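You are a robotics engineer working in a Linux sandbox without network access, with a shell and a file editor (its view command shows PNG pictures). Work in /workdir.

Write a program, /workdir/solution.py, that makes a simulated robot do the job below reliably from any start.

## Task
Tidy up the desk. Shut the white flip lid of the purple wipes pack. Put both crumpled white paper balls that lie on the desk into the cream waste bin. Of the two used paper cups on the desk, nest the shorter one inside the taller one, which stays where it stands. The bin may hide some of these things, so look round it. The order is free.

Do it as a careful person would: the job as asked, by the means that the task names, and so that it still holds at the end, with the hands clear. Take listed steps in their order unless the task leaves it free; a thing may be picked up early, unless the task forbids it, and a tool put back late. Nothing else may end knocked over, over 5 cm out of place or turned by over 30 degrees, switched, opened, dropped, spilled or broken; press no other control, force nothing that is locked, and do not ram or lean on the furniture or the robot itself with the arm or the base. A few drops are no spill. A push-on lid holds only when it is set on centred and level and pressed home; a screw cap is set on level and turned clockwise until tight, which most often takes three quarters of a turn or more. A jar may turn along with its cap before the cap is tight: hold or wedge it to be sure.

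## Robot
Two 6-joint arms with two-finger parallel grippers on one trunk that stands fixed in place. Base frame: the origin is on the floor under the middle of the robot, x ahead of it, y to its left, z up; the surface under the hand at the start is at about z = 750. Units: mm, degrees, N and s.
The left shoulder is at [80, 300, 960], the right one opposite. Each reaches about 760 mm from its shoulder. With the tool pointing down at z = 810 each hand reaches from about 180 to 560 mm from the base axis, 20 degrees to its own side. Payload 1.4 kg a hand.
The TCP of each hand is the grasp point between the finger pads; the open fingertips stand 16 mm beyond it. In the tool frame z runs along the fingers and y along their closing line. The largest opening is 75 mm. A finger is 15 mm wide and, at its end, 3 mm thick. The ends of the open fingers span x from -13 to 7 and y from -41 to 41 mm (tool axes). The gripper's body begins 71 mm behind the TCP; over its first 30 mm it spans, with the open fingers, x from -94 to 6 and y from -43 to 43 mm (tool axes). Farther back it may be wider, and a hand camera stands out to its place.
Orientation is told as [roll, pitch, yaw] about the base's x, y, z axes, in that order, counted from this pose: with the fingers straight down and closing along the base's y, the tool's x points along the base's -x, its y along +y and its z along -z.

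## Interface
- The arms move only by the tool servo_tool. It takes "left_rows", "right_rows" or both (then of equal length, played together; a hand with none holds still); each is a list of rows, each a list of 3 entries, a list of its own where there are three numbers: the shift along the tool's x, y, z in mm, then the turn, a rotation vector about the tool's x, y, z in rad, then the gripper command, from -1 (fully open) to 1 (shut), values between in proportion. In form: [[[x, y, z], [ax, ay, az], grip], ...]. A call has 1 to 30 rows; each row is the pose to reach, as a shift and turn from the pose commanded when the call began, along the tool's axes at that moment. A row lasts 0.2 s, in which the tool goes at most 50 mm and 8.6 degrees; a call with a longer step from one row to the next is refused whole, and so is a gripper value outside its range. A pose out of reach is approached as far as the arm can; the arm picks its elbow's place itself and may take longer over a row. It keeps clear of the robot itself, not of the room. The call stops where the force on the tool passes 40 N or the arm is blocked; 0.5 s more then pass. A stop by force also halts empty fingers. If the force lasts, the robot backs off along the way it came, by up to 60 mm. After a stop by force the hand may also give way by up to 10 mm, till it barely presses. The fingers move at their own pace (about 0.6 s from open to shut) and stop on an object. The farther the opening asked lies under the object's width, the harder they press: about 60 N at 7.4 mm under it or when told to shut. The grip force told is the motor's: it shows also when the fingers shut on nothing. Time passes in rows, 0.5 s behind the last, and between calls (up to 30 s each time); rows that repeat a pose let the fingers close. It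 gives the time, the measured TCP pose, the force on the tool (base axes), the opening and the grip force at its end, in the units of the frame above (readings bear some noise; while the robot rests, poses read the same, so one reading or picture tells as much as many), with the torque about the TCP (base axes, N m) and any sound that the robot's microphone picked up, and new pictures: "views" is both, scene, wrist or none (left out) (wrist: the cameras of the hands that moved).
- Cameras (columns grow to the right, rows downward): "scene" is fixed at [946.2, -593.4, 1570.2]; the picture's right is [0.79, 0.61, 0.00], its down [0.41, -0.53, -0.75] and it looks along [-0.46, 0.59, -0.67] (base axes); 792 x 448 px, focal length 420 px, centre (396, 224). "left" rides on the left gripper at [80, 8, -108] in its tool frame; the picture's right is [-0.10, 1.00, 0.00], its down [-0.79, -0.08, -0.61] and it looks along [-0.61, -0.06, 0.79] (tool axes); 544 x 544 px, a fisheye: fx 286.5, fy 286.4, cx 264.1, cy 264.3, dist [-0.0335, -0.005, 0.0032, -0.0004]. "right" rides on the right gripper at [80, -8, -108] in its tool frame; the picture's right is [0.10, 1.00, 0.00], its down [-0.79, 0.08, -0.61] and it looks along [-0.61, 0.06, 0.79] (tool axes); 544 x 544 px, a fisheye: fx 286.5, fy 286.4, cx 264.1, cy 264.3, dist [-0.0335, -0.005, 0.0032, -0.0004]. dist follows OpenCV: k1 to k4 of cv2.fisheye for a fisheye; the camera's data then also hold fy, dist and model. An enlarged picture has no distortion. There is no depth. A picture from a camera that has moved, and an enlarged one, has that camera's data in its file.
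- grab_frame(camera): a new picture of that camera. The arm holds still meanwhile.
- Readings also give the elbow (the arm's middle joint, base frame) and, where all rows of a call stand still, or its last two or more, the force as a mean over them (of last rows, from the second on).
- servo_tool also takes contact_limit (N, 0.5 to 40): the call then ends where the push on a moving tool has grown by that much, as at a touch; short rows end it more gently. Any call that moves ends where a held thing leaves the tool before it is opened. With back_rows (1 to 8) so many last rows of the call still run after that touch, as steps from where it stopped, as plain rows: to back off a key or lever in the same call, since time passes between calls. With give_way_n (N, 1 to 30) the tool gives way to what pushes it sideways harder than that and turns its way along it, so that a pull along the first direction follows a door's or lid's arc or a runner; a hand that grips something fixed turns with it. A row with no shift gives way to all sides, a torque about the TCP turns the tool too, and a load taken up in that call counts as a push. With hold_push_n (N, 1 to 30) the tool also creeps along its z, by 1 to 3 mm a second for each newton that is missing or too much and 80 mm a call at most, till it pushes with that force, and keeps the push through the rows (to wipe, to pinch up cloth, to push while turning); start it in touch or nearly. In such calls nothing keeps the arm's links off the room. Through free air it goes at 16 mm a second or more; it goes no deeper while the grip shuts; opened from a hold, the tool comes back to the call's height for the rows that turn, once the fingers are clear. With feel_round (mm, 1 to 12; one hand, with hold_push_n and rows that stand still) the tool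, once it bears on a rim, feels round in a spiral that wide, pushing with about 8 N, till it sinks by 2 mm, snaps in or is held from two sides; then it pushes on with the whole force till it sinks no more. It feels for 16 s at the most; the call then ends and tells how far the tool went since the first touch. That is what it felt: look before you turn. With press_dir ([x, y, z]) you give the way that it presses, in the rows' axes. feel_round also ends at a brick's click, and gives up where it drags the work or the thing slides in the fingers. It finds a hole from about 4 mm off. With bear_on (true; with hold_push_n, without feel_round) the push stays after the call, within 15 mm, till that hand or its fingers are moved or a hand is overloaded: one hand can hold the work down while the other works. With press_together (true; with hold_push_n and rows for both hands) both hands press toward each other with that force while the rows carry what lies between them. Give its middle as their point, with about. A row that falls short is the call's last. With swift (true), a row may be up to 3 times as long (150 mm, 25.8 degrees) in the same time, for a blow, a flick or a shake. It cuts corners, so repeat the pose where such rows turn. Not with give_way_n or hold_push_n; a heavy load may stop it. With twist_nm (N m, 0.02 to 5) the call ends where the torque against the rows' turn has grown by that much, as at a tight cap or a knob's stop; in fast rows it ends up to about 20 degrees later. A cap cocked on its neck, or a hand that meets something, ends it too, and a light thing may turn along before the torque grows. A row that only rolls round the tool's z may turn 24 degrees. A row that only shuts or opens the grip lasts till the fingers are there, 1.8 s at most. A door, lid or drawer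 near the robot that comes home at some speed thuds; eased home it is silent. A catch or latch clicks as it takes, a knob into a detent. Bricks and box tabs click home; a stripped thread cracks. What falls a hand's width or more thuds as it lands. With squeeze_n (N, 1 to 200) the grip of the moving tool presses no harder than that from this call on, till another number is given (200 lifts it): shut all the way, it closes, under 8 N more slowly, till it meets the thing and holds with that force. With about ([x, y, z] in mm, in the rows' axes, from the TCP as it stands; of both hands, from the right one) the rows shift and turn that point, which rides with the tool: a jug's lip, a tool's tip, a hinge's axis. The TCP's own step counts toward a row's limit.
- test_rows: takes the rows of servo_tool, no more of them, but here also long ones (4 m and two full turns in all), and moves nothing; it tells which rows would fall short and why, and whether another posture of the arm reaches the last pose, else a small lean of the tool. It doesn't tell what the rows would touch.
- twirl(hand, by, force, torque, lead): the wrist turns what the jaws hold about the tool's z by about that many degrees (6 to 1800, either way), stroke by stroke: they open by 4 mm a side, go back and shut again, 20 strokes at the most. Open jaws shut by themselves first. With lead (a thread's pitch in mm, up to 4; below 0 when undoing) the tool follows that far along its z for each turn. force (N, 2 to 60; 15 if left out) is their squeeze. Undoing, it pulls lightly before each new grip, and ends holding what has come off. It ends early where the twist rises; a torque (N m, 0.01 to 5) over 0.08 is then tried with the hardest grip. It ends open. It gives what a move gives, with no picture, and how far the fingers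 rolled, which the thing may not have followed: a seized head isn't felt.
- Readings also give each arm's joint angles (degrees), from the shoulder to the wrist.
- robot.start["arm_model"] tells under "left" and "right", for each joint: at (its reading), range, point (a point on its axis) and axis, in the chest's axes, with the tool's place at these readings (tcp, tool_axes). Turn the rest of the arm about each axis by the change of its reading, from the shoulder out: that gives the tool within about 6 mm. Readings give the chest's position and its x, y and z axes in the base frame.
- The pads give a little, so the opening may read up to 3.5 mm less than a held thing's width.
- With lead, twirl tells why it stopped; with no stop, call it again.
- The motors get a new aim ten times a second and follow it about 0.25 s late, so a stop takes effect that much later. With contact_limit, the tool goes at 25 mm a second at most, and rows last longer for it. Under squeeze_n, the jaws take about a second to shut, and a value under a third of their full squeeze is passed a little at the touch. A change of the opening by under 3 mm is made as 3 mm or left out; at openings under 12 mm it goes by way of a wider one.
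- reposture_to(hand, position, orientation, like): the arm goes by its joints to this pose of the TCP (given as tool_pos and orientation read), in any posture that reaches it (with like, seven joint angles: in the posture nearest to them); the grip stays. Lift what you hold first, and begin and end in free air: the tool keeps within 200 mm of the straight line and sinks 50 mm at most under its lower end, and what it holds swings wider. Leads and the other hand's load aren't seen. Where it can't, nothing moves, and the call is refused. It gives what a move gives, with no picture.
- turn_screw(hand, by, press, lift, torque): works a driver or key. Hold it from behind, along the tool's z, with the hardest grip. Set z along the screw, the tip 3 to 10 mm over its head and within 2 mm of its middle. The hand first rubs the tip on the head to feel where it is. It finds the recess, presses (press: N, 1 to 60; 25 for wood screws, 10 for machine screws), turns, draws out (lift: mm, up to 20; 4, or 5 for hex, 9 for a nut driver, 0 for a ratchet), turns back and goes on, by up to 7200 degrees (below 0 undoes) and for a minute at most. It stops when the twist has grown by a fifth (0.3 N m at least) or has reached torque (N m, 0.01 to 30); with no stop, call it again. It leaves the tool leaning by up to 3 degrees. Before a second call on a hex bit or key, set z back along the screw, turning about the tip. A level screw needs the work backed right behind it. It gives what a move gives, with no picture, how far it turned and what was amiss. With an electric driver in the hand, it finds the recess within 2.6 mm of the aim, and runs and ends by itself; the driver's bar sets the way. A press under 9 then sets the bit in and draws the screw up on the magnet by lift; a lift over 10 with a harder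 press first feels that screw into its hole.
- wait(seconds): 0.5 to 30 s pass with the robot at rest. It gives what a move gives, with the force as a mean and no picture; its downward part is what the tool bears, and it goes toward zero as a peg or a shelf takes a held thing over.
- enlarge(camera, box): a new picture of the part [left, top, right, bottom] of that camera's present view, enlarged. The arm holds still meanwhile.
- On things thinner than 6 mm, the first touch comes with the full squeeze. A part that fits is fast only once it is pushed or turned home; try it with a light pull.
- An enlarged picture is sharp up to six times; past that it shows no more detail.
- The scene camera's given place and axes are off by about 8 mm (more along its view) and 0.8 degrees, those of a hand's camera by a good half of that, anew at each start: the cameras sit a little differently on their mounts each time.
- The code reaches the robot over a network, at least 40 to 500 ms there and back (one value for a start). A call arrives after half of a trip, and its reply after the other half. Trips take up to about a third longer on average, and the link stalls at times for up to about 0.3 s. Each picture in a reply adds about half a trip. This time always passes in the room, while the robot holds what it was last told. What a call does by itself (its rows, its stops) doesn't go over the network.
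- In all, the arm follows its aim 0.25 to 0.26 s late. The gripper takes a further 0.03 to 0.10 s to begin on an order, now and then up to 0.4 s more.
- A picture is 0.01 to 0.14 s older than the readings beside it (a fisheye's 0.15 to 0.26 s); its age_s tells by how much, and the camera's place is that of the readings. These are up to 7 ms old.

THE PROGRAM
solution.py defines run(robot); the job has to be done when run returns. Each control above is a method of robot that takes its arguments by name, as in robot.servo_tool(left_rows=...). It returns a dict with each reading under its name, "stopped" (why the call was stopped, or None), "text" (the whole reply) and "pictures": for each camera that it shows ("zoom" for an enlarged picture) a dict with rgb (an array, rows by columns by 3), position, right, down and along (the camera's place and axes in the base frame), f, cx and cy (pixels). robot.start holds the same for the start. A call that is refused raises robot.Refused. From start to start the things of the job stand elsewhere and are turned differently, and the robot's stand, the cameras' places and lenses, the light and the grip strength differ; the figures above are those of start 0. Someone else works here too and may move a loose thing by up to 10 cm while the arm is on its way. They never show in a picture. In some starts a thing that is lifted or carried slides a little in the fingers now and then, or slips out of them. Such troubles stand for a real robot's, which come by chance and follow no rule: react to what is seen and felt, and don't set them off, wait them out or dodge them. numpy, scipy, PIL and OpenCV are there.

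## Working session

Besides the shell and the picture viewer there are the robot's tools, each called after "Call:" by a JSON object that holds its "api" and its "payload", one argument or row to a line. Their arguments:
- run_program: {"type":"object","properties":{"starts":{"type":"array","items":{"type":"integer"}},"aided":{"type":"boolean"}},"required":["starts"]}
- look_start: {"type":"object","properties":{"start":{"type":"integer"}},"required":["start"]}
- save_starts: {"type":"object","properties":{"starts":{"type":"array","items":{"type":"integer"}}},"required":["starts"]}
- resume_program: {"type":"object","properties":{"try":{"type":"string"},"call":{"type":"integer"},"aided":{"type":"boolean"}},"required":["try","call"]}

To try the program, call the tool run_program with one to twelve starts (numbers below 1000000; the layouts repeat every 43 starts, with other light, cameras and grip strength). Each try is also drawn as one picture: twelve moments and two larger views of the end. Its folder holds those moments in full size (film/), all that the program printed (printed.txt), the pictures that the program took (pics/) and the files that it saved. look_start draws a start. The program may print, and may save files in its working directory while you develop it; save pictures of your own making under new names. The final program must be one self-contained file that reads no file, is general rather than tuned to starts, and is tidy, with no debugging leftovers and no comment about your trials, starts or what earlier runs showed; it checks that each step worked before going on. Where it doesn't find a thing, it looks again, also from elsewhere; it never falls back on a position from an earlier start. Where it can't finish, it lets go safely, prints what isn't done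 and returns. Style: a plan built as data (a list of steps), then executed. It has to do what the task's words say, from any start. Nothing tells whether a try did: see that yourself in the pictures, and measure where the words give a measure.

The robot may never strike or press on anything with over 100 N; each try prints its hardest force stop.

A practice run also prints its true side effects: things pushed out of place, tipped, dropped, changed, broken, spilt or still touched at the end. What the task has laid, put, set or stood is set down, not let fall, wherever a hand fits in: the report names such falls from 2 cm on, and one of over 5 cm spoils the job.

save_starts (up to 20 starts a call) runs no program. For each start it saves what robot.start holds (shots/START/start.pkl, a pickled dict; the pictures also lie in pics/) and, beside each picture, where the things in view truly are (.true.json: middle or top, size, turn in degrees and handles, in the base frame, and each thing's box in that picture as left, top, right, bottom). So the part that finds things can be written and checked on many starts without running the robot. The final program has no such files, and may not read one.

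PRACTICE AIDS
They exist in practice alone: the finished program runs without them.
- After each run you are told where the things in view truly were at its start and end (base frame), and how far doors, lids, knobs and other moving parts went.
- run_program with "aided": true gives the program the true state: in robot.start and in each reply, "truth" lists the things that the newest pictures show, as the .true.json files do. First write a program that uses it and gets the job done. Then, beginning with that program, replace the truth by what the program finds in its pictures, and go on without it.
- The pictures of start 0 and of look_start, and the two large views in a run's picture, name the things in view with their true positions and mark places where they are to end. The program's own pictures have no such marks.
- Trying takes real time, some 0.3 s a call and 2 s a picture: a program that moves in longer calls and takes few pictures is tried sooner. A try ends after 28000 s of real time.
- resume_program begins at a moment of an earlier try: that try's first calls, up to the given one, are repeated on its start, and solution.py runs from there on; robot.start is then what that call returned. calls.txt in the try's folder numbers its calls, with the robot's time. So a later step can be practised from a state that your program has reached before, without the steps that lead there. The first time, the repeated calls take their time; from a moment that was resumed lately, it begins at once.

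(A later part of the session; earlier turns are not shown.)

```bash
cd /workdir; cat src/30_find.py
```

```text
# ---------------------------------------------------------------- finding things

def peaks(score, apart, count, least):
    """The cells of the highest peaks of a score map."""
    score, found = score.astype(np.float32), []
    while len(found) < count and score.max() > least:
        i, j = np.unravel_index(score.argmax(), score.shape)
        found.append(np.array([i, j]))
        cv2.circle(score, (int(j), int(i)), int(apart), least - 1.0, -1)
    return found


def work_area_cells(step):
    return tuple(((WORK_AREA[1] - WORK_AREA[0]) / step).astype(int))


def cone_edges(cone, eye):
    """What an eye (in the cone's own axes) sees of it: points, tangents, and which lie on the rim's crest."""
    toward, away = bearing(eye), norm(eye[:2])
    taper = (cone.wall - cone.foot) / cone.height
    points, tangents = [np.zeros((0, 3))], [np.zeros((0, 3))]

    def arc(angles, radius, height):
        points.append(heading(angles) * radius + UP * height)
        tangents.append(heading(angles + 90))

    from_above = eye[2] - cone.height > 0.15 * away
    if from_above:
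        arc(np.arange(0, 360, 9), cone.rim, cone.height - cone.bead / 2)
    else:
        arc(toward + span(64, 8), cone.rim + cone.bead / 3, cone.height)
    grazing = (cone.foot + taper * eye[2]) / away
    if grazing < 0.8:
        half = np.degrees(np.arccos(grazing))
        heights = np.linspace(0.08, 0.82 if from_above else 0.94, 14 if from_above else 22)[:, None] * cone.height
        for side in (-1, 1):
            outward = heading(toward + side * half)
            points.append(outward * (cone.foot + taper * heights) + UP * heights)
            tangents.append(np.tile(unit(UP + taper * outward), (len(heights), 1)))
        arc(toward + (0 if eye[2] > 0 else 180) + np.linspace(-0.75, 0.75, 14) * half, cone.foot, 0)
    points, tangents = np.concatenate(points), np.concatenate(tangents)
    return points, tangents, (np.arange(len(points)) < 40) & from_above


def edge_strength(view, pixels, normals, crest, width):
    """How clearly the picture shows a bright line (crest) or a step of light or warmth at these pixels."""
    across = normals * np.where(crest, width, 1.3)[..., None]
    here, inner, outer = (sample(view.light, pixels + k * across) for k in (0, -1, 1))
    warmth = sample(view.colour[..., 0], pixels + across) - sample(view.colour[..., 0], pixels - across)
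    line = np.minimum(here - inner, here - outer) + 0.5 * (2 * here - inner - outer)
    return np.where(crest, line, np.hypot(inner - outer, 1.5 * warmth))


def fit_vessel(view, guess, doubt, search=True):
    """Fit a vessel to its edges in the view.  Gives the vessel and the share of its edges that were found.

    doubt tells how far the guess may be off along its own x, y, z and in its lean about x, y."""
    cone, doubt = guess.cone, np.asarray(doubt, float)
    free, waist = doubt > 0, UP * cone.height / 2

    def placed(change):
        full = np.zeros(5)
        full[free] = change
        lean = guess.lean @ turn([full[3], full[4], 0])
        return Vessel(cone, guess.middle + guess.lean @ full[:3] - lean @ waist, lean, guess.oval)

    def edges(vessel):
        local, tangents, crest = cone_edges(cone, vessel.local(view.position))
        points = vessel.place(local)
        along = unit(view.project(vessel.place(local + 0.1 * tangents)) - view.project(points))
        return local, points, along[:, ::-1] * [1, -1], crest, np.maximum(1.9 * cone.bead * view.scale(points), 1.6)

    change = np.zeros(free.sum())
    if search:
        _, points, normals, crest, width = edges(guess)
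        shifts = grid(*[span(reach, max(1.5 / view.scale(guess.middle), reach / 12)) for reach in doubt[:3]])
        pixels = view.project(points + (shifts @ guess.lean.T)[:, None])
        strength = np.sqrt(edge_strength(view, pixels, normals, crest, width).clip(0, 0.5))
        change[:free[:3].sum()] = shifts[np.where(view.shows(pixels), strength, 0.3).sum(1).argmax()][free[:3]]

    for reach in (9, 6, 4, 3, 3) if free[3:].any() else (4, 3, 3):
        local, points, normals, crest, width = edges(placed(change))
        offsets = span(reach, 0.2)
        pixels = view.project(points)[:, None] + offsets[:, None] * normals[:, None]
        strength = edge_strength(view, pixels, normals[:, None], crest[:, None], width[:, None])
        best, seen = strength.argmax(1), view.shows(pixels).all(1)
        keep = seen & (strength.max(1) > 0.08) & (best > 0) & (best < len(offsets) - 1)
        found = pixels[np.arange(len(best)), best]

        def misfit(trial):
            gaps = ((view.project(placed(trial).place(local)) - found) * normals).sum(1)
            return np.r_[gaps[keep], trial / doubt[free]]

        fit = least_squares(misfit, change, loss="cauchy", f_scale=0.7)
        change = fit.x
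    slack = 0.8 + 0.3 * cone.bead * view.scale(guess.middle)
    return placed(change), (np.abs(fit.fun[:-len(change)]) < slack).sum() / max(seen.sum(), 28)


def fit_standing(view, guess, doubt):
    """Fit a vessel that stands on the desk, though the view may show everything a little too large or small."""
    rough, _ = fit_vessel(view, guess, [doubt, doubt, 0, 0, 0])
    vessel, share = fit_vessel(view, rough, [0.012 * norm(view.position - rough.foot)] * 3 + [0, 0], search=False)
    return Vessel(guess.cone, view.on_plane(view.project(vessel.foot), 0)), share


def rim_candidates(view, cone, count):
    """Standing vessels whose rim, a bright ring, seems to show in the view."""
    step = cone.bead
    margin, inner = int(cone.rim / step) + 5, work_area_cells(step)
    plane = (WORK_AREA[0] - margin * step, np.add(inner, 2 * margin), cone.height, step)
    light = view.from_above(blur(view.light, 0.4 * step * view.scale(at_height(WORK_AREA.mean(0), 0))), *plane)
    known = view.from_above(view.usable, *plane) > 0.99
    score = np.zeros(inner, np.float32)
    for outward in heading(np.arange(0, 360, 7.5))[:, :2]:
        corners = [margin + np.round(outward * (cone.rim / step + k)).astype(int) for k in (-2.6, 0, 2.6)]
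        parts = [np.s_[i:i + inner[0], j:j + inner[1]] for i, j in corners]
        inside, crest, outside = (light[part] for part in parts)
        score += np.minimum(crest - inside, crest - outside).clip(-0.04, 0.1) * (known[parts[0]] & known[parts[2]]) / 48
    return [Vessel(cone, at_height(WORK_AREA[0] + step * cell, 0)) for cell in peaks(score, cone.rim / step, count, 0.008)]


def share_inside(view, thing, wanted):
    inside = (view.outline_mask(thing.outline()) & view.usable) > 0
    return wanted[inside].mean() if inside.any() else 0.0


def find_bin(view):
    """The cream bin, or None."""
    cream = (view.colour[..., 1] > 0.025) & (view.colour[..., 0] > -0.25)
    fits = [fit_standing(view, guess, 16) for guess in rim_candidates(view, BIN, 4)]
    fits = [fit for fit in fits if fit[1] > 0.35 and share_inside(view, fit[0], cream) > 0.6]
    return max(fits, key=lambda fit: fit[1])[0] if fits else None


def find_cups(view, cones):
    """For each standing cup in the view, its fits as each of these cones; the clearest cup comes first."""
    cups = []
    for guess in rim_candidates(view, SHORT_CUP._replace(height=np.mean([cone.height for cone in cones])), 5):
        rim = view.project(guess.foot + UP * guess.cone.height)
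        fits = [fit_standing(view, Vessel(cone, at_height(view.on_plane(rim, cone.height), 0)), 7) for cone in cones]
        if max(share for _, share in fits) > (0.75 if view.fisheye else 0.6) and view.scale(guess.middle) > 0.7:
            cups.append(fits)
    return sorted(cups, key=lambda fits: -max(share for _, share in fits))


def facing(view, place, reach, layers):
    """Two axes across the line of sight at that place, and those layers of the view on a square there."""
    ray = unit(place - view.position)
    sideways = unit(np.cross(UP, ray))
    axes = np.array([sideways, np.cross(ray, sideways)])
    pixels = view.project(place + grid(span(reach, 1), span(reach, 1)) @ axes).reshape(2 * reach + 1, -1, 2)
    return axes, [sample(layer.astype(np.float32), pixels) for layer in layers]


def fit_paper(view, near):
    """The round patch of crumpled paper by that place, as a ball at the same distance, and the share of bare
    desk round it; None if there is none."""
    reach, half = 72, 48
    axes, (seen, white, bare, creased) = facing(view, near, reach, (view.usable, view.white, view.bare, view.creased))
    paper = seen * (white * np.minimum(creased / 0.012, 1) - bare)
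    radial = norm(grid(span(half, 1), span(half, 1))).reshape(2 * half + 1, -1)
    fits = []
    for radius in range(20, 39):
        kernel = 1.0 * (radial < radius) * (radial > radius - 12) - (radial >= radius) * (radial < radius + 7)
        score = cv2.matchTemplate(paper, kernel.astype(np.float32), cv2.TM_CCORR) / radius
        fits.append((score.max(), radius, np.unravel_index(score.argmax(), score.shape)))
    _, radius, (i, j) = max(fits)
    part = np.s_[i:i + len(radial), j:j + len(radial)]
    inside = (radial < radius - 3) & (seen[part] > 0.99)
    around = (radial > radius + 3) & (radial < radius + 10) & (seen[part] > 0.99)
    if inside.sum() < 0.4 * (radial < radius - 3).sum() or around.sum() < 400:
        return None
    crumpled = np.percentile(creased[part][inside], 25) * min(view.scale(near), 1.6)
    if crumpled < 0.019 or white[part][inside].mean() < 0.85:
        return None
    return Ball(near + (np.array([i, j]) + half - reach) @ axes, radius), bare[part][around].mean()


def find_balls(view):
    """Crumpled white balls: round patches of paper colour, full of creases that run every way."""
    step, height = 2.0, 20.0
    creases = np.minimum(view.creased, 0.03) * view.white * view.usable
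    score = blur(view.from_above(creases, WORK_AREA[0], work_area_cells(step), height, step), 6)
    fits = [fit_paper(view, at_height(WORK_AREA[0] + step * cell, height)) for cell in peaks(score, 20, 14, 0.005)]
    balls = []
    for patch, bare in filter(None, fits):
        middle = view.on_plane(view.project(patch.middle), BALL_HEIGHT * patch.radius)
        ball = Ball(middle, patch.radius * norm(middle - view.position) / norm(patch.middle - view.position))
        if bare > 0.55 and ball.radius > 23 and view.scale(middle) > 0.75 and all(other.gap(middle) > 0 for other in balls):
            balls.append(ball)
    return balls


def sight_ball(view, ball):
    """A known ball as a hand's camera shows it from near by; None where it is no longer there."""
    reach, half, ray = 84, 50, unit(ball.middle - view.position)
    axes, (seen, white, creased) = facing(view, ball.middle, reach, (view.usable, view.white, view.creased))
    oval = 5 + ball.radius * np.array([1, np.hypot(ray[2], 0.75 * norm(ray[:2]))])
    radial = norm(grid(span(half, 1), span(half, 1)) / oval).reshape(2 * half + 1, -1)
    kernel = 1.0 * (radial < 1) - (radial >= 1) * (radial < 1.22)
    score = cv2.matchTemplate(seen * (np.minimum(creased / 0.025, 1) - 0.55), kernel.astype(np.float32), cv2.TM_CCORR)
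    i, j = np.unravel_index(blur(score, 3).argmax(), score.shape)
    inside = np.pad(radial < 0.8, [(i, len(score) - 1 - i), (j, len(score) - 1 - j)]) & (seen > 0.99)
    note("paper", np.array([i, j]) + half - reach, inside.sum(), white[inside].mean(), 100 * np.percentile(creased[inside], 25), ray[2])  #D
    if inside.sum() < 700 or white[inside].mean() < 0.55 or np.percentile(creased[inside], 25) < 0.015:
        return None
    aside, along = np.array([i, j]) + half - reach + [0, 3]  # its own shadow adds to the creases at its foot
    level = axes[1] * [1, 1, 0]
    return Ball(ball.middle + aside * axes[0] + 1.1 * along * level / (level @ level + 0.1), ball.radius)


def best_pack(pack, rate, *stages):
    """Shift and turn the pack to the place that rates best.  Each stage is a reach, a step and the turns to try."""
    for reach, step, turns in stages:
        shifts = grid(span(reach, step), span(reach, step), [0])
        scores = np.array([rate(Pack(pack.foot, pack.yaw + yaw), shifts) for yaw in turns])
        i, j = np.unravel_index(scores.argmax(), scores.shape)
        pack = Pack(pack.foot + shifts[j], pack.yaw + turns[i])
    return pack, scores.max()


def find_pack(views):
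    """The purple pack, or None.  The larger purple end and the open lid tell which way round it lies."""
    step = 4.0
    purple = sum(view.from_above(view.purple & view.usable, WORK_AREA[0], work_area_cells(step), 35, step) for view in views)
    found = peaks(blur(purple, 9), 25, 1, 0.04)
    if not found:
        return None

    def body(pack, shifts):
        return sum(body_evidence(view, pack, shifts) for view in views)

    def whole(pack, shifts):
        return body(pack, shifts) + sum(lid_evidence(view, pack, shifts) for view in views)

    guess = Pack(at_height(WORK_AREA[0] + step * found[0], 0), 0.0)
    rough, score = best_pack(guess, body, (110, 10, np.arange(0, 360, 12)), (12, 2, span(12, 2)))
    pack, _ = best_pack(rough, whole, (14, 2, np.r_[span(9, 3), span(9, 3) + 180]), (2, 0.5, span(3, 1)))
    evidence = max(lid_evidence(view, pack, np.zeros((1, 3)))[0] for view in views)
    note('pack', rough.foot, rough.yaw, score, pack.foot, pack.yaw, evidence)  #D
    if score < 0.3:
        return None
    return pack if evidence > 0.33 else rough


def body_evidence(view, pack, shifts):
    """For each shift of the pack, how much the view speaks for its body: white, purple at one end, desk round it."""
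    skin = pack.skin()
    ray = unit(pack.middle - view.position)
    hull = skin[cv2.convexHull(view.project(skin).astype(np.float32), returnPoints=False)[:, 0]]
    closed = np.r_[hull, hull[:1]]
    length = np.r_[0, np.cumsum(norm(np.diff(closed, axis=0)))]
    edge = np.stack([np.interp(np.linspace(0, length[-1], 48, endpoint=False), length, closed[:, k]) for k in range(3)], 1)
    outward = unit(np.cross(np.roll(edge, -1, 0) - np.roll(edge, 1, 0), ray))
    end = pack.place(grid([66, 78], span(30, 15), [50]))

    def mean(layer, points):
        return sample(layer, view.project(points + shifts[:, None]), order=0).mean(1)

    wrapper, usable = view.white & ~view.bare, view.usable > 0
    inside = usable * (0.6 * wrapper - 0.2 - view.bare)
    outside = usable * (0.4 * view.bare - 0.3 * wrapper - 0.7 * view.purple)
    return (mean(inside, np.r_[edge - 5 * outward, skin[::12]]) + mean(outside, edge + 7 * outward)
            + mean(usable * (0.3 * view.purple - 0.2), end))


def sight_pack(view, pack):
    """A known pack as a hand's camera shows it, best by its open lid; None where it is no longer there."""
    by_lid, lid = best_pack(pack, partial(lid_evidence, view), (12, 1.5, span(6, 2)), (1.5, 0.5, span(2, 1)))
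    by_body, body = best_pack(pack, partial(body_evidence, view), (30, 3, span(6, 3)))
    note("lid seen", by_lid.foot - pack.foot, by_lid.yaw - pack.yaw, lid, by_body.foot - pack.foot, by_body.yaw - pack.yaw, body)  #D
    if lid > 0.3:
        return by_lid
    return Pack((pack.foot + by_body.foot) / 2, pack.yaw) if body > 0.15 and norm(by_body.foot - pack.foot) < 22 else None


def lid_evidence(view, pack, shifts):
    """For each shift of the pack, how much the view speaks for its open lid: a clear edge round a paper-white face."""
    edge, face = pack.lid(), np.r_[pack.lid(-5)[::2], pack.lid(-12)[::2]]
    pixels = view.project(edge)
    along = unit(np.roll(pixels, 1, 0) - np.roll(pixels, -1, 0))
    pixels, face = view.project(edge + shifts[:, None]), view.project(face + shifts[:, None])
    slopes = np.stack([sample(slope, pixels) for slope in view.slopes], -1)
    across, lengthwise = np.abs((slopes * along[:, ::-1] * [1, -1]).sum(-1)), np.abs((slopes * along).sum(-1))
    clear = np.sqrt(((across - 1.5 * lengthwise) / 0.04).clip(0, 1))
    return ((clear - 0.4) * view.shows(pixels)).mean(1) - (view.shows(face) & ~sample(view.white, face, order=0)).mean(1)
```

```bash
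cd /workdir; cat src/40_arm.py src/50_plan.py
```

```text
# ---------------------------------------------------------------- the arms

Posture = namedtuple("Posture", "elbow crook knuckle motor wrist tcp axes")
SHOULDER, UPPER_ARM, FOREARM, WRIST_LINK, STRAIGHT = 20.0, 264.0, 252.2, 74.0, 13.75
TCP_TO_WRIST = np.array([-44.1, 0.0, -166.2])
JOINT_RANGE = np.array([[-90, -70, 24, -84, -84, -113], [90, 110, 165, 84, 84, 113]])
JOINT_LEVER = np.array([11.0, 11.0, 8.0, 4.0, 3.0, 2.0])
JOINT_FRICTION = np.array([0.2, 0.85, 0.32, 0.22, 0.23, 0.2])
JOINT_SAG = np.array([0.0, 0.0, 0.17, 0.0, 0.0, 0.0])
OPEN = 75.0

# The edge of an open finger as its hand's camera sees it, in the tool frame.
FINGER_EDGE = np.array([[-42.6, 39.0, -28.1], [-16.2, 37.2, 1.2], [-4.0, 37.4, 15.1], [7.3, 37.5, 14.4], [6.6, 40.0, 12.2],
                        [6.4, 42.6, -1.7], [6.7, 44.4, -12.7], [6.9, 53.0, -33.7], [7.2, 59.1, -49.0]])
# Spheres (x, y, z, radius) that cover a finger, with y counted from its pad, and the gripper's body.
FINGER_SPHERES = np.array([
    [4, 1.5, 12, 3], [-2, 1.5, 12, 3], [3, 2.5, 0, 4], [-12, 2.5, 0, 4], [1, 4, -14, 6], [-13, 4, -14, 6], [-24, 4, -14, 6],
    [-2, 8, -33, 9], [-20, 8, -33, 9], [-38, 8, -33, 9], [-5, 11, -52, 12], [-28, 11, -52, 12], [-55, 11, -52, 12],
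    [-6, 13, -70, 13], [-31, 13, -70, 13], [-56, 13, -70, 13], [-82, 13, -70, 13]])
BODY_SPHERES = np.r_[grid([-10, -44, -78], [-30, 0, 30], [-88], [17]),
                     [[-44, 0, -120, 33], [-85, 0, -120, 22], [-44, 0, -166, 40]]]


def forward(joints):
    """The posture for joint angles, counted from the foot of the arm's first axis."""
    swing, lift, bend, pitch, sway, spin = np.moveaxis(joints, -1, 0)
    plane = rot(2, swing)
    elbow = SHOULDER * plane[..., 0] + UPPER_ARM * (plane @ rot(1, lift))[..., 2]
    knuckle = elbow + FOREARM * (plane @ rot(1, lift + bend - STRAIGHT))[..., 2]
    crook = knuckle - 245 * (plane @ rot(1, lift + bend))[..., 2]
    link = plane @ rot(1, lift + bend + pitch)
    wrist = knuckle + WRIST_LINK * link[..., 2]
    axes = link @ rot(0, -sway) @ rot(2, spin)
    return Posture(elbow, crook, knuckle, wrist - 80 * link[..., 0], wrist, wrist - apply(axes, TCP_TO_WRIST), axes)


def inverse(tcp, axes):
    """The elbow-up joint angles for a tool pose; out of reach, the elbow comes out straight."""
    wrist = tcp + apply(axes, TCP_TO_WRIST)
    swing = bearing(wrist)
    local = rot(2, -swing) @ axes
    sway = np.degrees(np.arcsin(local[..., 1, 2].clip(-1, 1)))
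    slope = np.arctan2(local[..., 0, 2], local[..., 2, 2]) % (2 * np.pi)
    spin = bearing((rot(0, sway) @ rot(1, -np.degrees(slope)) @ local)[..., 0])
    out = norm(wrist[..., :2]) - SHOULDER - WRIST_LINK * np.sin(slope)
    up = wrist[..., 2] - WRIST_LINK * np.cos(slope)
    bend = np.arccos(np.clip((out ** 2 + up ** 2 - UPPER_ARM ** 2 - FOREARM ** 2) / (2 * UPPER_ARM * FOREARM), -1, 1))
    lift = np.arctan2(out, up) - np.arctan2(FOREARM * np.sin(bend), UPPER_ARM + FOREARM * np.cos(bend))
    lift, bend = np.degrees(lift), np.degrees(bend) + STRAIGHT
    return np.stack([swing, lift, bend, np.degrees(slope) - lift - bend, sway, spin], -1)


def camera_mount(picture, tool):
    """Where a hand's camera sits on the tool, set right by the edges of the open fingers in its picture."""
    view = View(picture)
    place, axes = (view.position - tool.tcp) @ tool.axes, tool.axes.T @ view.axes
    light = blur(np.sqrt(view.rgb.mean(2)), 0.8)
    counts = [14, 8, 3, 1, 5, 5, 8, 8]
    steps = np.repeat(np.diff(FINGER_EDGE, axis=0), counts, axis=0)
    shares = np.concatenate([(np.arange(count) + 0.5) / count for count in counts])[:, None]
    points = np.repeat(FINGER_EDGE[:-1], counts, axis=0) + shares * steps
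    points, steps = np.r_[points, points * [1, -1, 1]], np.r_[steps, steps * [-1, 1, -1]]

    def pixels(shift, tilt=np.zeros(3)):
        return view.pixels((points - place - shift) @ axes @ turn(tilt))

    normals = unit(pixels(-0.01 * steps) - pixels(0))[:, ::-1] * [1, -1]
    shifts = grid(span(13, 1), span(13, 1), span(16, 2))
    tried = pixels(shifts[:, None])
    contrast = sample(light, tried + 2 * normals) - sample(light, tried - 2 * normals)
    change = np.r_[shifts[contrast.clip(-1, 2).sum(1).argmax()], 0, 0, 0]
    for _ in range(3):
        across = pixels(change[:3], change[3:]) + span(3, 0.1)[:, None, None] * normals
        contrast = sample(light, across + normals) - sample(light, across - normals)
        edge, clear = across[contrast.argmax(0), np.arange(len(points))], contrast.max(0) > 0.6
        change = least_squares(lambda trial: np.r_[2 * ((pixels(trial[:3], trial[3:]) - edge) * normals).sum(1)[clear],
                                                   trial / [4, 4, 5, 0.45, 0.45, 0.45]], change, loss="soft_l1").x
    return place + change[:3], axes @ turn(change[3:])


class Arm:
    """One arm: where it truly is for given joint readings, and how to get it there against friction.

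    Its errors are six joint offsets, the sag of three joints, and the shift, turn and scale (per
    cent) of the desk frame.  A Kalman filter learns them from the hand's camera."""

    USUAL_ERROR = np.array([0, -0.3, 0, 0, 0, 0, 0.3, 0.4, 0.4, 0, 0, 0, 0, 0])
    ERROR_SPREAD = np.array([0.8, 1.2, 1.8, 3, 2, 3.3, 0.5, 0.5, 0.7, 15, 15, 3, 1, 1.5])
    UNMODELLED = np.diag([1.0, 1.0, 1.0, 0.2, 0.2, 0.2]) ** 2
    PIVOT = np.array([550.0, 0.0, DESK])

    def __init__(self, robot, side):
        self.robot, self.side = robot, side
        self.outward = 1 if side == "left" else -1
        self.base = np.array(robot.start["chest position"]) + [60, 300 * self.outward, 0]
        self.error, self.doubt = self.USUAL_ERROR.copy(), np.diag(self.ERROR_SPREAD ** 2)
        self.opening, self.held = OPEN, None
        self._read(robot.start)
        self.aim, self.way = None, np.zeros(6)
        tool, picture = forward(self.joints), robot.start["pictures"][side]
        self.mount = camera_mount(picture, tool._replace(tcp=tool.tcp + self.base))
        self.wood = np.zeros(3, np.float32)
        self.wood = self.view(picture).wood_colour()

    def _read(self, reply):
        signs = [-self.outward, 1, 1, 1, self.outward, -self.outward]
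        self.readings = list(reply[self.side + "_joint angles"])
        self.joints = (np.delete(self.readings, 2) - [0, 0, 0, 0, 90, 0]) * signs
        self.width = reply[self.side + "_gripper_width"]

    @staticmethod
    def _levers(joints):
        """How hard the hand's weight pulls on the second, third and fourth joint; about 1 at full stretch."""
        plain = forward(joints)
        hand = norm((plain.wrist + plain.tcp)[..., :2]) / 2
        return np.stack([hand / 550, (hand - norm(plain.elbow[..., :2])) / 350,
                         (hand - norm(plain.knuckle[..., :2])) / 150], -1)

    def _offsets(self, joints, error):
        return error[:6] + (self._levers(joints) * error[6:9]) @ np.eye(6)[1:4]

    def posture(self, joints=None, error=None):
        joints = self.joints if joints is None else joints
        error = self.error if error is None else error
        *places, axes = forward(joints + self._offsets(joints, error))
        frame = rot(2, error[12])
        return Posture(*[self.PIVOT + error[9:12] + (1 + error[13] / 100) * apply(frame, place + self.base - self.PIVOT)
                         for place in places], frame @ axes)

    def solve(self, tcp, axes):
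        """The joint readings that put the tool there, and whether they are within the arm's range."""
        frame = rot(2, -self.error[12])
        tcp = apply(frame, tcp - self.PIVOT - self.error[9:12]) / (1 + self.error[13] / 100) + self.PIVOT - self.base
        true = inverse(tcp, frame @ axes)
        joints = true - self._offsets(true, self.error)
        within = ((joints > JOINT_RANGE[0]) & (joints < JOINT_RANGE[1])).all(-1)
        return joints, within & (true[..., 2] > JOINT_RANGE[0, 2] - 3)

    @property
    def load(self):
        """What the hand holds (held, in the tool frame), in the desk frame."""
        tool = self.posture()
        return self.held and self.held.moved(tool.tcp, tool.axes)

    @load.setter
    def load(self, thing):
        tool = self.posture()
        self.held = thing and thing.moved(-tool.tcp @ tool.axes, tool.axes.T)

    def hand_spheres(self, opening):
        finger = FINGER_SPHERES + [0, opening / 2, 0, 0]
        stalk = np.linspace([20, 0, -120, 7], [*(self.mount[0] + [-10, 0, -8]), 7], 4)
        camera = [[*(self.mount[0] + [4, 0, -5]), 16]]
        return np.r_[finger, finger * [1, -1, 1, 1], BODY_SPHERES, stalk, camera]

    def spheres(self, joints, tool_spheres):
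        """Centres and radii of spheres that cover the given ones on the tool, the wrist and the forearm."""
        posture = self.posture(joints)
        hand = posture.tcp[..., None, :] + tool_spheres[:, :3] @ np.swapaxes(posture.axes, -1, -2)
        links = [*np.linspace(posture.motor, posture.wrist, 3)[:2], (posture.knuckle + posture.wrist) / 2,
                 *np.linspace(posture.knuckle, posture.crook, 8), posture.elbow]
        return (np.concatenate([hand, np.stack(links, -2)], -2),
                np.r_[tool_spheres[:, 3], 42, 36, 40, 43, 38, 34, 32, 32, 32, 34, 40, 45])

    def camera(self, joints=None, error=None):
        error = self.error if error is None else error
        tool = self.posture(joints, error)
        return tool.tcp + (1 + error[13] / 100) * apply(tool.axes, self.mount[0]), tool.axes @ self.mount[1]

    def view(self, picture=None):
        """What the hand's camera shows, less the hand itself."""
        picture = picture or self.robot.grab_frame(camera=self.side)["pictures"][self.side]
        view = View(picture, *self.mount)
        finger = np.r_[FINGER_EDGE, [[-80, 37.5, -66], [7, 64, -66]]] - [0, (OPEN - self.width) / 2, 0]
        body = grid([-94, -40, 6], span(54, 18), [-70, -90, -130])
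        hand = sum(view.outline_mask(part) for part in (finger, finger * [1, -1, 1], body))
        view.usable[cv2.dilate(hand, disc(3)) > 0] = 0
        view.position, view.axes = self.camera()
        view.wood = self.wood
        return view

    def learn(self, view, desk_map, joints=None):
        """Correct the arm's errors by a view that its camera took at these joint readings."""
        view.position, view.axes = self.camera(joints)
        nudged = [self.camera(joints, self.error + nudge) for nudge in 0.01 * np.eye(len(self.error))]
        slopes = np.array([np.r_[place - view.position, turn_of(axes @ view.axes.T)] for place, axes in nudged]).T / 0.01
        expected = slopes @ self.doubt @ slopes.T + self.UNMODELLED
        found = desk_map.register(view, expected + self.UNMODELLED)
        if found is None:
            return False
        change, covariance = found
        weight = np.linalg.inv(expected + covariance)
        if change @ weight @ change > 40:
            self.doubt = self.doubt + np.diag(self.ERROR_SPREAD ** 2) / 25
            return False
        gain = self.doubt @ slopes.T @ weight
        self.error = self.error + gain @ change
        self.doubt = self.doubt - gain @ slopes @ self.doubt + np.diag(self.ERROR_SPREAD ** 2) / 2500
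        view.position, view.axes = self.camera(joints)
        return True

    def _anchor(self):
        """Command the pose that the arm is in, so that its aim is known from here on."""
        self.aim, self.way = self.joints, np.zeros(6)
        tool = forward(self.joints)
        angles = Rotation.from_matrix(tool.axes @ attitude(0, 0).T).as_euler("xyz", degrees=True)
        try:
            self._read(self.robot.reposture_to(hand=self.side, position=(tool.tcp + self.base).tolist(),
                                               orientation=angles.tolist(), like=self.readings))
        except self.robot.Refused as refusal:
            note("anchor refused", refusal)  #D
            pass
        note("  anchor", self.joints - self.aim)  #D

    def _servo(self, steps, **options):
        rows = [[shift.tolist(), spin.tolist(), 1 - 2 * self.opening / OPEN] for shift, spin in steps]
        reply = self.robot.servo_tool(**{self.side + "_rows": rows}, **options)
        self._read(reply)
        if reply["stopped"]:
            self.aim = None
        return reply

    def grip(self, opening, rows=3, **options):
        self.opening = float(np.clip(opening, 0, OPEN))
        return self._servo(np.zeros((rows, 2, 3)), **options)

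    def play(self, path, pace=20.0, trim=False, **options):
        """Go through the joint readings of path, by pace millimetres a row, aiming past them by the friction.

        With trim, a joint that goes on the same way as before is just aimed farther by what it lacks."""
        if self.aim is None:
            self._anchor()
        before = self.joints  #D
        at, aims = self.joints, [self.aim]
        for joints in path:
            moves, way = np.abs(joints - at) > 0.09, np.sign(joints - at)
            friction = JOINT_FRICTION * [1, self._levers(joints)[0], 1, 1, 1, 1]
            aim = np.where(trim & (way == self.way), aims[-1] + joints - at, joints - JOINT_SAG + way * friction)
            self.way, at = np.where(moves, way, self.way), np.where(moves, joints, at)
            aims.extend(np.linspace(aims[-1], np.where(moves, aim, aims[-1]), 41)[1:])
        self.aim, tool = aims[-1], forward(np.array(aims))
        turns = norm(turn_of(tool.axes[1:] @ np.swapaxes(tool.axes[:-1], 1, 2)))
        length = np.r_[0, np.cumsum(np.maximum(norm(np.diff(tool.tcp, axis=0)), 5 * turns) + 1e-6)]
        count = int(np.clip(np.ceil(length[-1] / pace), 1, 29))
        rows = np.searchsorted(length, length[-1] * np.r_[1:count + 1, count] / count - 1e-9)
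        reply = self._servo(zip((tool.tcp[rows] - tool.tcp[0]) @ tool.axes[0],
                                np.radians(turn_of(tool.axes[0].T @ tool.axes[rows]))), **options)
        note("  play", count, "want", path[-1] - before, "left", path[-1] - self.joints, self.posture(path[-1]).tcp - self.posture().tcp, "at", self.joints[1:3], reply["stopped"] or "") if DEBUG.get("play") else 0  #D
        return reply

    def line(self, tcp, axes=None):
        """Joint readings along the straight line from where the tool is to that pose."""
        now = self.posture()
        spin = np.zeros(3) if axes is None else turn_of(axes @ now.axes.T)
        shares = np.linspace(0, 1, 2 + int(max(norm(tcp - now.tcp), 4 * norm(spin)) / 10))[1:, None]
        joints, _ = self.solve(now.tcp + shares * (tcp - now.tcp), turn(shares * spin) @ now.axes)
        return joints.clip(*(JOINT_RANGE + [[-3], [3]]))

    def move(self, path, pace=20.0, within=4.0):
        """Play a path and make up for what the arm lags at its end."""
        for attempt in range(3):
            stopped = self.play(path, pace, trim=attempt > 0)["stopped"]
            lag = norm(self.posture(path[-1]).tcp - self.posture().tcp)
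            if stopped or lag > 30:
                self.aim = None
                raise Failed(f"the {self.side} arm was held up: {stopped or 'it lags behind'}")
            if lag < within:
                return
            path, pace = path[-1:], min(pace, 8.0)

# ---------------------------------------------------------------- keeping clear

class Room:
    """What one arm has to keep clear of, with its fingers so far open and with what it holds."""

    BOUNDS = np.array([[140.0, -610.0], [2000.0, 505.0]])

    def __init__(self, arm, things, opening=None):
        self.arm, self.things, self.margin = arm, things, 20.0
        self.tool = arm.hand_spheres(arm.width if opening is None else opening)
        if arm.held:
            self.tool = np.r_[self.tool, arm.held.spheres()]

    def clearance(self, joints, desk_weight=1.0):
        centres, radii = self.arm.spheres(joints, self.tool)
        gaps = np.minimum(centres[..., :2] - self.BOUNDS[0], self.BOUNDS[1] - centres[..., :2])
        gaps[..., len(self.tool):, 0] = np.inf
        gaps = gaps.min(-1)
        for thing in self.things:
            gaps = np.minimum(gaps, thing.gap(centres))
        return np.minimum(gaps - radii, desk_weight * (centres[..., 2] - radii - DESK)).min(-1)

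    def rate(self, axes, *places):
        """For each tool attitude, the least room at the given TCP places; -inf where one is out of reach.

        The desk's height is well known, so room over it counts double.  A joint near its end has little room."""
        solved = [self.arm.solve(np.broadcast_to(place, (len(axes), 3)), axes) for place in places]
        rating = np.where(np.all([within for _, within in solved], 0), np.inf, -np.inf)
        for joints, _ in solved:
            rating = np.minimum(rating, 4 + 2 * np.minimum(joints - JOINT_RANGE[0], JOINT_RANGE[1] - joints).min(-1))
            for part in np.array_split(np.flatnonzero(rating > 0), len(axes) // 2000 + 1):
                rating[part] = np.minimum(rating[part], self.clearance(joints[part], 2.0))
        return rating

    def _waypoints(self, ends):
        """Postures a step back or up from either end, and free ones that mix the two ends, with some scatter."""
        count, random, tool = 2000, np.random.default_rng(1), self.arm.posture(ends)
        across, high, turned = random.uniform(-0.6, 1.6, (3, count, 1)).clip(0, 1)
        scatter = random.uniform(0, 1, (count, 1)) * random.normal([-60, 0, 70, 0, 0], [110, 110, 110, 30, 25], (count, 5))
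        tcp = tool.tcp[0] + np.c_[across, across, high] * (tool.tcp[1] - tool.tcp[0]) + scatter[:, :3]
        axes = turn(turned * turn_of(tool.axes[1] @ tool.axes[0].T)) @ tool.axes[0]
        pitch = 0 if isinstance(self.arm.held, Vessel) else scatter[:, 4]
        joints, within = self.arm.solve(tcp, rot(2, scatter[:, 3]) @ axes @ rot(1, pitch))
        joints, along = joints[within], tool.axes[..., 2]
        steps, within = self.arm.solve(tool.tcp + 60 * np.array([-along, -heading(bearing(along)), [UP, UP]]), tool.axes)
        return np.r_[steps[within], joints[self.clearance(joints) > self.margin][:200]]

    def route(self, tcp, axes):
        """Joint readings to go through to that pose, or None.  Near either end the margin may be less."""
        goal, reachable = self.arm.solve(tcp, axes)
        if not reachable:
            return None
        ends = np.array([self.arm.joints, goal])
        at_ends, end_places = self.clearance(ends), self.arm.posture(ends)

        def free(first, last, count):
            joints = np.linspace(first, last, count)
            places = self.arm.posture(joints[..., None, :])
            away = np.maximum(norm(places.tcp - end_places.tcp), norm(places.wrist - end_places.wrist))
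            return (self.clearance(joints) > np.minimum((at_ends + 0.1 * away).min(-1) - 2, self.margin)).all(0)

        def wholly_free(first, last):
            return free(first, last, 3 + int(np.abs(last - first) @ JOINT_LEVER / 10))

        if wholly_free(*ends):
            return ends[1:]
        nodes = np.r_[ends, self._waypoints(ends)]
        costs = norm((nodes[:, None] - nodes) * JOINT_LEVER) + 60
        for end in (0, 1):
            blocked = ~free(ends[end], nodes, 10)
            costs[end, blocked] = costs[blocked, end] = np.inf
        for _ in range(600):
            _, previous = dijkstra(costs, indices=1, return_predecessors=True)
            if previous[0] < 0:
                break
            chain = [0]
            while chain[-1] != 1:
                chain.append(previous[chain[-1]])
            legs = sorted(zip(chain, chain[1:]), key=lambda leg: min(leg) < 2)
            blocked = next((leg for leg in legs if not wholly_free(*nodes[list(leg)])), None)
            if not blocked:
                return nodes[chain[1:]]
            costs[blocked] = costs[blocked[::-1]] = np.inf
        return None

    def go(self, tcp, axes, within=4.0):
        """Take the tool to that pose; a held cup stays upright."""
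        for self.margin in (20.0, 8.0):
            route = self.route(tcp, axes)
            if route is not None:
                break
        else:
            raise Failed(f"there is no free way for the {self.arm.side} arm")
        for joints in route[:-1]:
            self.arm.move([joints], within=7.0)
        self.arm.move(route[-1:], within=within)
```

```bash
cd /workdir; cat src/60_job.py src/65_balls.py
```

```text
# ---------------------------------------------------------------- knowing the desk

# Where a hand goes to look round: x, y to its own side, height, yaw to its own side, tilt.
LOOKOUTS = [(450, 380, 190, -25, 25), (560, 360, 190, -35, 30), (330, 340, 180, -10, 10), (330, 240, 190, -30, 10),
            (560, 330, 180, 10, 45), (640, 250, 200, -40, 50), (270, 130, 200, -35, 10), (400, 400, 220, 10, 20)]


class Desk:
    """The robot, and what it knows of the things on the desk."""

    def __init__(self, robot):
        self.arms = [Arm(robot, side) for side in ("left", "right")]
        self.scene, self.map = SceneCamera(robot), DeskMap()
        self.unlearnt = [(arm, arm.view(robot.start["pictures"][arm.side]), arm.joints) for arm in self.arms]
        self.overview = self.bin = self.short = self.tall = self.pack = None
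        self.balls, self.binned, self.tried = [], 0, []
        self.let_in = self.nested = self.clicked = self.surveyed = False
        self.searches_left = 4

    def things(self, *but):
        return [thing for thing in (self.bin, self.short, self.tall, self.pack, *self.balls) if thing and thing not in but]

    def missing(self):
        found = {"the bin": self.bin, "the short cup": self.short or self.nested, "the tall cup": self.tall,
                 "the wipes pack": self.pack, "a paper ball": len(self.balls) + self.binned >= 2}
        return [name for name, thing in found.items() if not thing]

    def room(self, arm, *but, opening=None, unknown=False):
        """The room that an arm has among the things, but for those given and the one that it holds."""
        but += tuple(self.tried[-1:] if arm.held else [])
        other = next(one for one in self.arms if one is not arm).posture()
        extra = [Ball((other.tcp + other.wrist) / 2, 150.0)] + [Level(130.0)] * unknown
        return Room(arm, self.things(*but) + extra, opening)

    def look(self, arm):
        """A view of that hand's camera, by which the arm also learns where it is."""
        view = arm.view()
        before = view.position  #D
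        learnt = arm.learn(view, self.map)
        note("look", arm.side, learnt, view.position - before)  #D
        return view

    def park(self, arm):
        """Draw the arm back to its own side, out of the scene camera's way."""
        if arm.opening < OPEN and self.room(arm, opening=OPEN).clearance(arm.joints) > 5:
            arm.grip(OPEN)
        place, axes = np.array([235.0, 375 * arm.outward, DESK + 200]), attitude(20 * arm.outward, 5)
        if norm(arm.posture().tcp - place) < 40:
            return
        if not self.bin:
            arm.move(arm.line(place, axes), within=10)
        else:
            self.room(arm).go(place, axes, within=10)

    def take_in(self, view):
        """Add what the view shows of the things that are still missing."""
        self.bin = self.bin or find_bin(view)
        view = view.without([thing for thing in [self.bin] if thing and view.fisheye])
        if self.let_in and not self.nested:
            self.find_stack(view)
        if not (self.nested or self.tall and self.short):
            self.sort_cups(find_cups(view, [SHORT_CUP, TALL_CUP]))
        views = [self.overview, view] if view.fisheye else [view]
        self.pack = self.pack or find_pack([one.without(self.things()) for one in views])
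        for ball in find_balls(view.without(self.things())):
            if len(self.balls) + self.binned * view.fisheye < 2:
                self.balls.append(ball)
        self.binned = min(self.binned, 2 - len(self.balls))

    def find_stack(self, view):
        for fits in find_cups(view, [SHORT_CUP, TALL_CUP, *STACKS]):
            cup, share = max(fits, key=lambda fit: fit[1])
            note("stack", cup.foot, [round(float(fit[1]), 2) for fit in fits])  #D
            if cup.cone in STACKS and share > 0.75 and not self.nested:
                self.tall, self.short, self.nested = cup, None, True

    def sort_cups(self, cups):
        """Tell the short cup from the tall one among fits of both kinds."""
        known = [cup for cup in (self.short, self.tall) if cup]
        cups = [fits for fits in cups if all(norm(fits[0][0].foot - cup.foot) > 50 for cup in known)][:2 - len(known)]
        note("cups", *[(f[0][0].foot, round(float(f[0][1]), 2), round(float(f[1][1]), 2)) for f in cups])  #D
        for (short, as_short), (tall, as_tall) in sorted(cups, key=lambda fits: -abs(fits[0][1] - fits[1][1])):
            if not self.short and (self.tall or as_short > as_tall):
                self.short = short
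            elif not self.tall:
                self.tall = tall

    def survey(self):
        """Find the things anew with the scene camera, and look round with the hands for those that it does not show."""
        for arm in self.arms:
            self.park(arm)
        last = copy(self)
        self.overview = self.scene.view(grid(*WORK_AREA.T, [DESK, DESK + 120]), 1.4)
        self.bin, self.short, self.balls = None, None, []
        self.tall = self.tall if self.nested else None
        self.pack = self.pack if self.clicked else None
        self.take_in(self.overview)
        keep("survey", self.overview, *self.things())  #D
        self.recall(last)
        if self.unlearnt:
            self.map.add(self.overview)
        for arm, view, joints in self.unlearnt:
            if arm.learn(view, self.map, joints):
                self.take_in(view)
        least_looks, self.unlearnt = len(self.unlearnt), []
        if not self.bin:
            raise Failed("the bin is not to be seen")
        self.searches_left -= bool(self.missing())
        for arm in self.arms:
            self.look_round(arm, least_looks)
        self.surveyed = True
        note("survey", self.missing(), *[(type(t).__name__, t.middle) for t in self.things()])  #D

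    def recall(self, last):
        """Keep the things that the scene camera does not show where they were, unless a hand has gone for them."""
        untried = last.things(*self.tried)
        for name in ("bin", "short", "tall", "pack"):
            if not getattr(self, name) and getattr(last, name) in untried:
                setattr(self, name, getattr(last, name))
        hidden = [old for old in last.balls if old in untried and all(new.gap(old.middle) > 110 for new in self.balls)]
        self.balls += hidden[:2 - self.binned - len(self.balls)]

    def find_again(self, arm, vessel):
        """A standing vessel near its last place, as the scene camera or the hand's camera shows it."""
        around = np.concatenate([vessel.outline() + shift for shift in grid([-110, 110], [-110, 110], [0])])
        for view in filter(None, [self.scene.view(around, 1.4), arm.view()]):
            view = view.without([arm.load] if arm.load else [])
            guesses = [vessel] + [guess for guess in rim_candidates(view, vessel.cone, 5) if norm(guess.foot - vessel.foot) < 140]
            found, share = max((fit_standing(view, guess, 16) for guess in guesses), key=lambda fit: fit[1])
            note("again", vessel.cone.height, found.foot, found.foot - vessel.foot, share); keep("again", view, found)  #D
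            if share > (0.4 if vessel.cone is BIN else 0.65):
                return found
        raise Failed("the bin or the tall cup is no longer to be seen")

    def look_round(self, arm, least):
        for x, y, height, yaw, tilt in LOOKOUTS:
            if least <= 0 and (self.searches_left < 0 or not self.missing()):
                break
            room = self.room(arm, unknown=bool(self.missing()))
            place, axes = np.array([x, y * arm.outward, DESK + height]), attitude(yaw * arm.outward, tilt)
            if room.rate(axes[None], place)[0] > 25 and room.route(place, axes) is not None:
                room.go(place, axes, within=10)
                view = arm.view()
                if arm.learn(view, self.map):
                    least -= 1
                    if self.missing():
                        self.take_in(view)
                keep("round", view, *self.things())  #D
        self.park(arm)


# ---------------------------------------------------------------- binning the balls

Grip = namedtuple("Grip", "score room arm thing axes depth")
BALL_SQUEEZE = 9.0
RUN_UP = 62.0


def comfort(room):
    """What so much room is worth: the first millimetres count most."""
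    return np.interp(room, [-1000, 13, 25], [-1000, 13, 17])


def best_grip(grips, least_room, what):
    grips = [grip for grip in grips if grip.room >= least_room]
    if not grips:
        raise Failed(f"there is too little room at {what}")
    return max(grips, key=lambda grip: grip.score)


def ball_grip(ball, axes, depth):
    """The TCP that puts the pads that far past the ball's middle."""
    return ball.middle + 5 * UP + depth * axes[..., 2]


def ball_grips(desk, arm, ball):
    yaw, tilt, roll = grid(span(90, 9), np.arange(5, 75, 4), span(60, 15)).T
    axes = attitude(yaw, tilt, roll)
    for depth in (0, -7, -14):
        grip = ball_grip(ball, axes, depth)
        rating = desk.room(arm, ball, opening=OPEN).rate(axes, grip, grip - RUN_UP * axes[..., 2])
        awry = 0.03 * np.abs(yaw - bearing(ball.middle - arm.base)) + 0.06 * tilt + 12 * np.abs(axes[:, 2, 1])
        score = comfort(rating) + 0.5 * depth - awry - 10 * sum(norm(old.middle - ball.middle) < 50 for old in desk.tried)
        best = score.argmax()
        note("ball grip", arm.side, ball.middle, depth, yaw[best], tilt[best], roll[best], rating[best]) if rating[best] > 0 else 0  #D
        yield Grip(score[best], rating[best], arm, ball, axes[best], depth)


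def pick_ball(desk, grip):
    arm, axes = grip.arm, grip.axes
    arm.grip(OPEN)
    desk.room(arm).go(ball_grip(grip.thing, axes, grip.depth - RUN_UP), axes)
    view = desk.look(arm)
    ball = sight_ball(view, grip.thing)
    keep("ball", view, ball or grip.thing)  #D
    if not ball:
        raise Failed("a paper ball is not where it was")
    places = [ball_grip(ball, axes, grip.depth - short) for short in (RUN_UP - 15, 0)]
    room = desk.room(arm, grip.thing).rate(axes[None], *places)[0]
    note("seen", ball.middle - grip.thing.middle, room)  #D
    if room < min(grip.room - 6, 4) or norm(ball.middle - grip.thing.middle) > 15:
        desk.balls[desk.balls.index(grip.thing)] = ball
        raise Failed("a paper ball has moved")
    for place in places:
        arm.move(arm.line(place, axes), pace=9, within=2.5)
    keep("at", arm.view(), ball)  #D
    arm.grip(0, rows=8, squeeze_n=BALL_SQUEEZE)
    note("gripped", arm.width)  #D
    arm.load = ball
    arm.move(arm.line(places[-1] - RUN_UP * axes[:, 2]), pace=10, within=8)
    keep("lifted", arm.view(), arm.load)  #D
    check_hold(arm)


def check_hold(arm):
    arm.grip(0, rows=2)
    if arm.width < 6:
        arm.held = None
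        raise Failed(f"the {arm.side} fingers are empty")


def plan_drop(desk, arm):
    """TCP places over the bin and in its mouth, and the tool's axes."""
    yaw, tilt, aside, sunk = grid(span(90, 10), np.arange(5, 65, 5), [0, 25, 50], [-10, 10, 30]).T
    axes, toward = attitude(yaw, tilt), bearing(desk.bin.foot - arm.base)
    inside = desk.bin.foot - aside[:, None] * heading(toward) + (BIN.height - sunk)[:, None] * UP
    above = inside + (sunk + 65)[:, None] * UP
    rating = desk.room(arm, opening=OPEN).rate(axes, inside, above)
    best = np.argmax(np.minimum(rating, 28) + 0.12 * sunk - 0.1 * aside - 0.1 * tilt - 0.03 * np.abs(yaw - toward))
    note("drop", yaw[best], tilt[best], aside[best], sunk[best], rating[best])  #D
    if rating[best] < 10:
        raise Failed("the bin is out of reach")
    return above[best], inside[best], axes[best]


def drop_ball(desk, arm):
    for _ in range(3):
        above, inside, axes = plan_drop(desk, arm)
        desk.room(arm).go(above, axes, within=8)
        planned, desk.bin = desk.bin, desk.find_again(arm, desk.bin)
        if norm(desk.bin.foot - planned.foot) < 10:
            break
    else:
        raise Failed("the bin does not stay in its place")
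    check_hold(arm)
    arm.move(arm.line(inside, axes), pace=12, within=8)
    arm.held = None
    arm.grip(OPEN, rows=6)
    keep("dropped", arm.view(), desk.bin)  #D
    desk.binned += 1
    arm.move(arm.line(above, axes), within=10)


def bin_ball(desk, least_room):
    if not desk.balls:
        raise Failed("a paper ball is not to be found")
    grips = [grip for ball in desk.balls for arm in desk.arms for grip in ball_grips(desk, arm, ball)]
    grip = best_grip(grips, least_room, "a paper ball")
    with handling(desk, grip, ball_grip(grip.thing, grip.axes, grip.depth), -RUN_UP * grip.axes[:, 2]):
        pick_ball(desk, grip)
        drop_ball(desk, grip.arm)
    desk.balls.remove(grip.thing)


@contextmanager
def handling(desk, grip, place, lift):
    """If the step fails with its thing still in the hand, set that down where it was taken, or else where it is."""
    arm, desk.surveyed = grip.arm, False
    desk.tried.append(grip.thing)
    try:
        yield
    except Failed as trouble:
        note("trouble", trouble)  #D
        if arm.held:
            check_hold(arm)
            try:
                desk.room(arm).go(place + lift, grip.axes)
            except Failed:
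                place = np.r_[arm.posture().tcp[:2], place[2]]
            arm.play(arm.line(place), pace=5, contact_limit=20)
            let_go(arm, grip.axes[:, 2] if isinstance(arm.held, Ball) else heading(bearing(grip.axes[:, 2])))
        raise


def let_go(arm, approach):
    """Open the fingers little by little, and draw them back the way they came."""
    arm.held = None
    for opening in (arm.width + 3.2, arm.width + 6.4, arm.width + 9.6, OPEN):
        arm.grip(opening)
    arm.move(arm.line(arm.posture().tcp - 55 * approach), pace=6, within=8)
```

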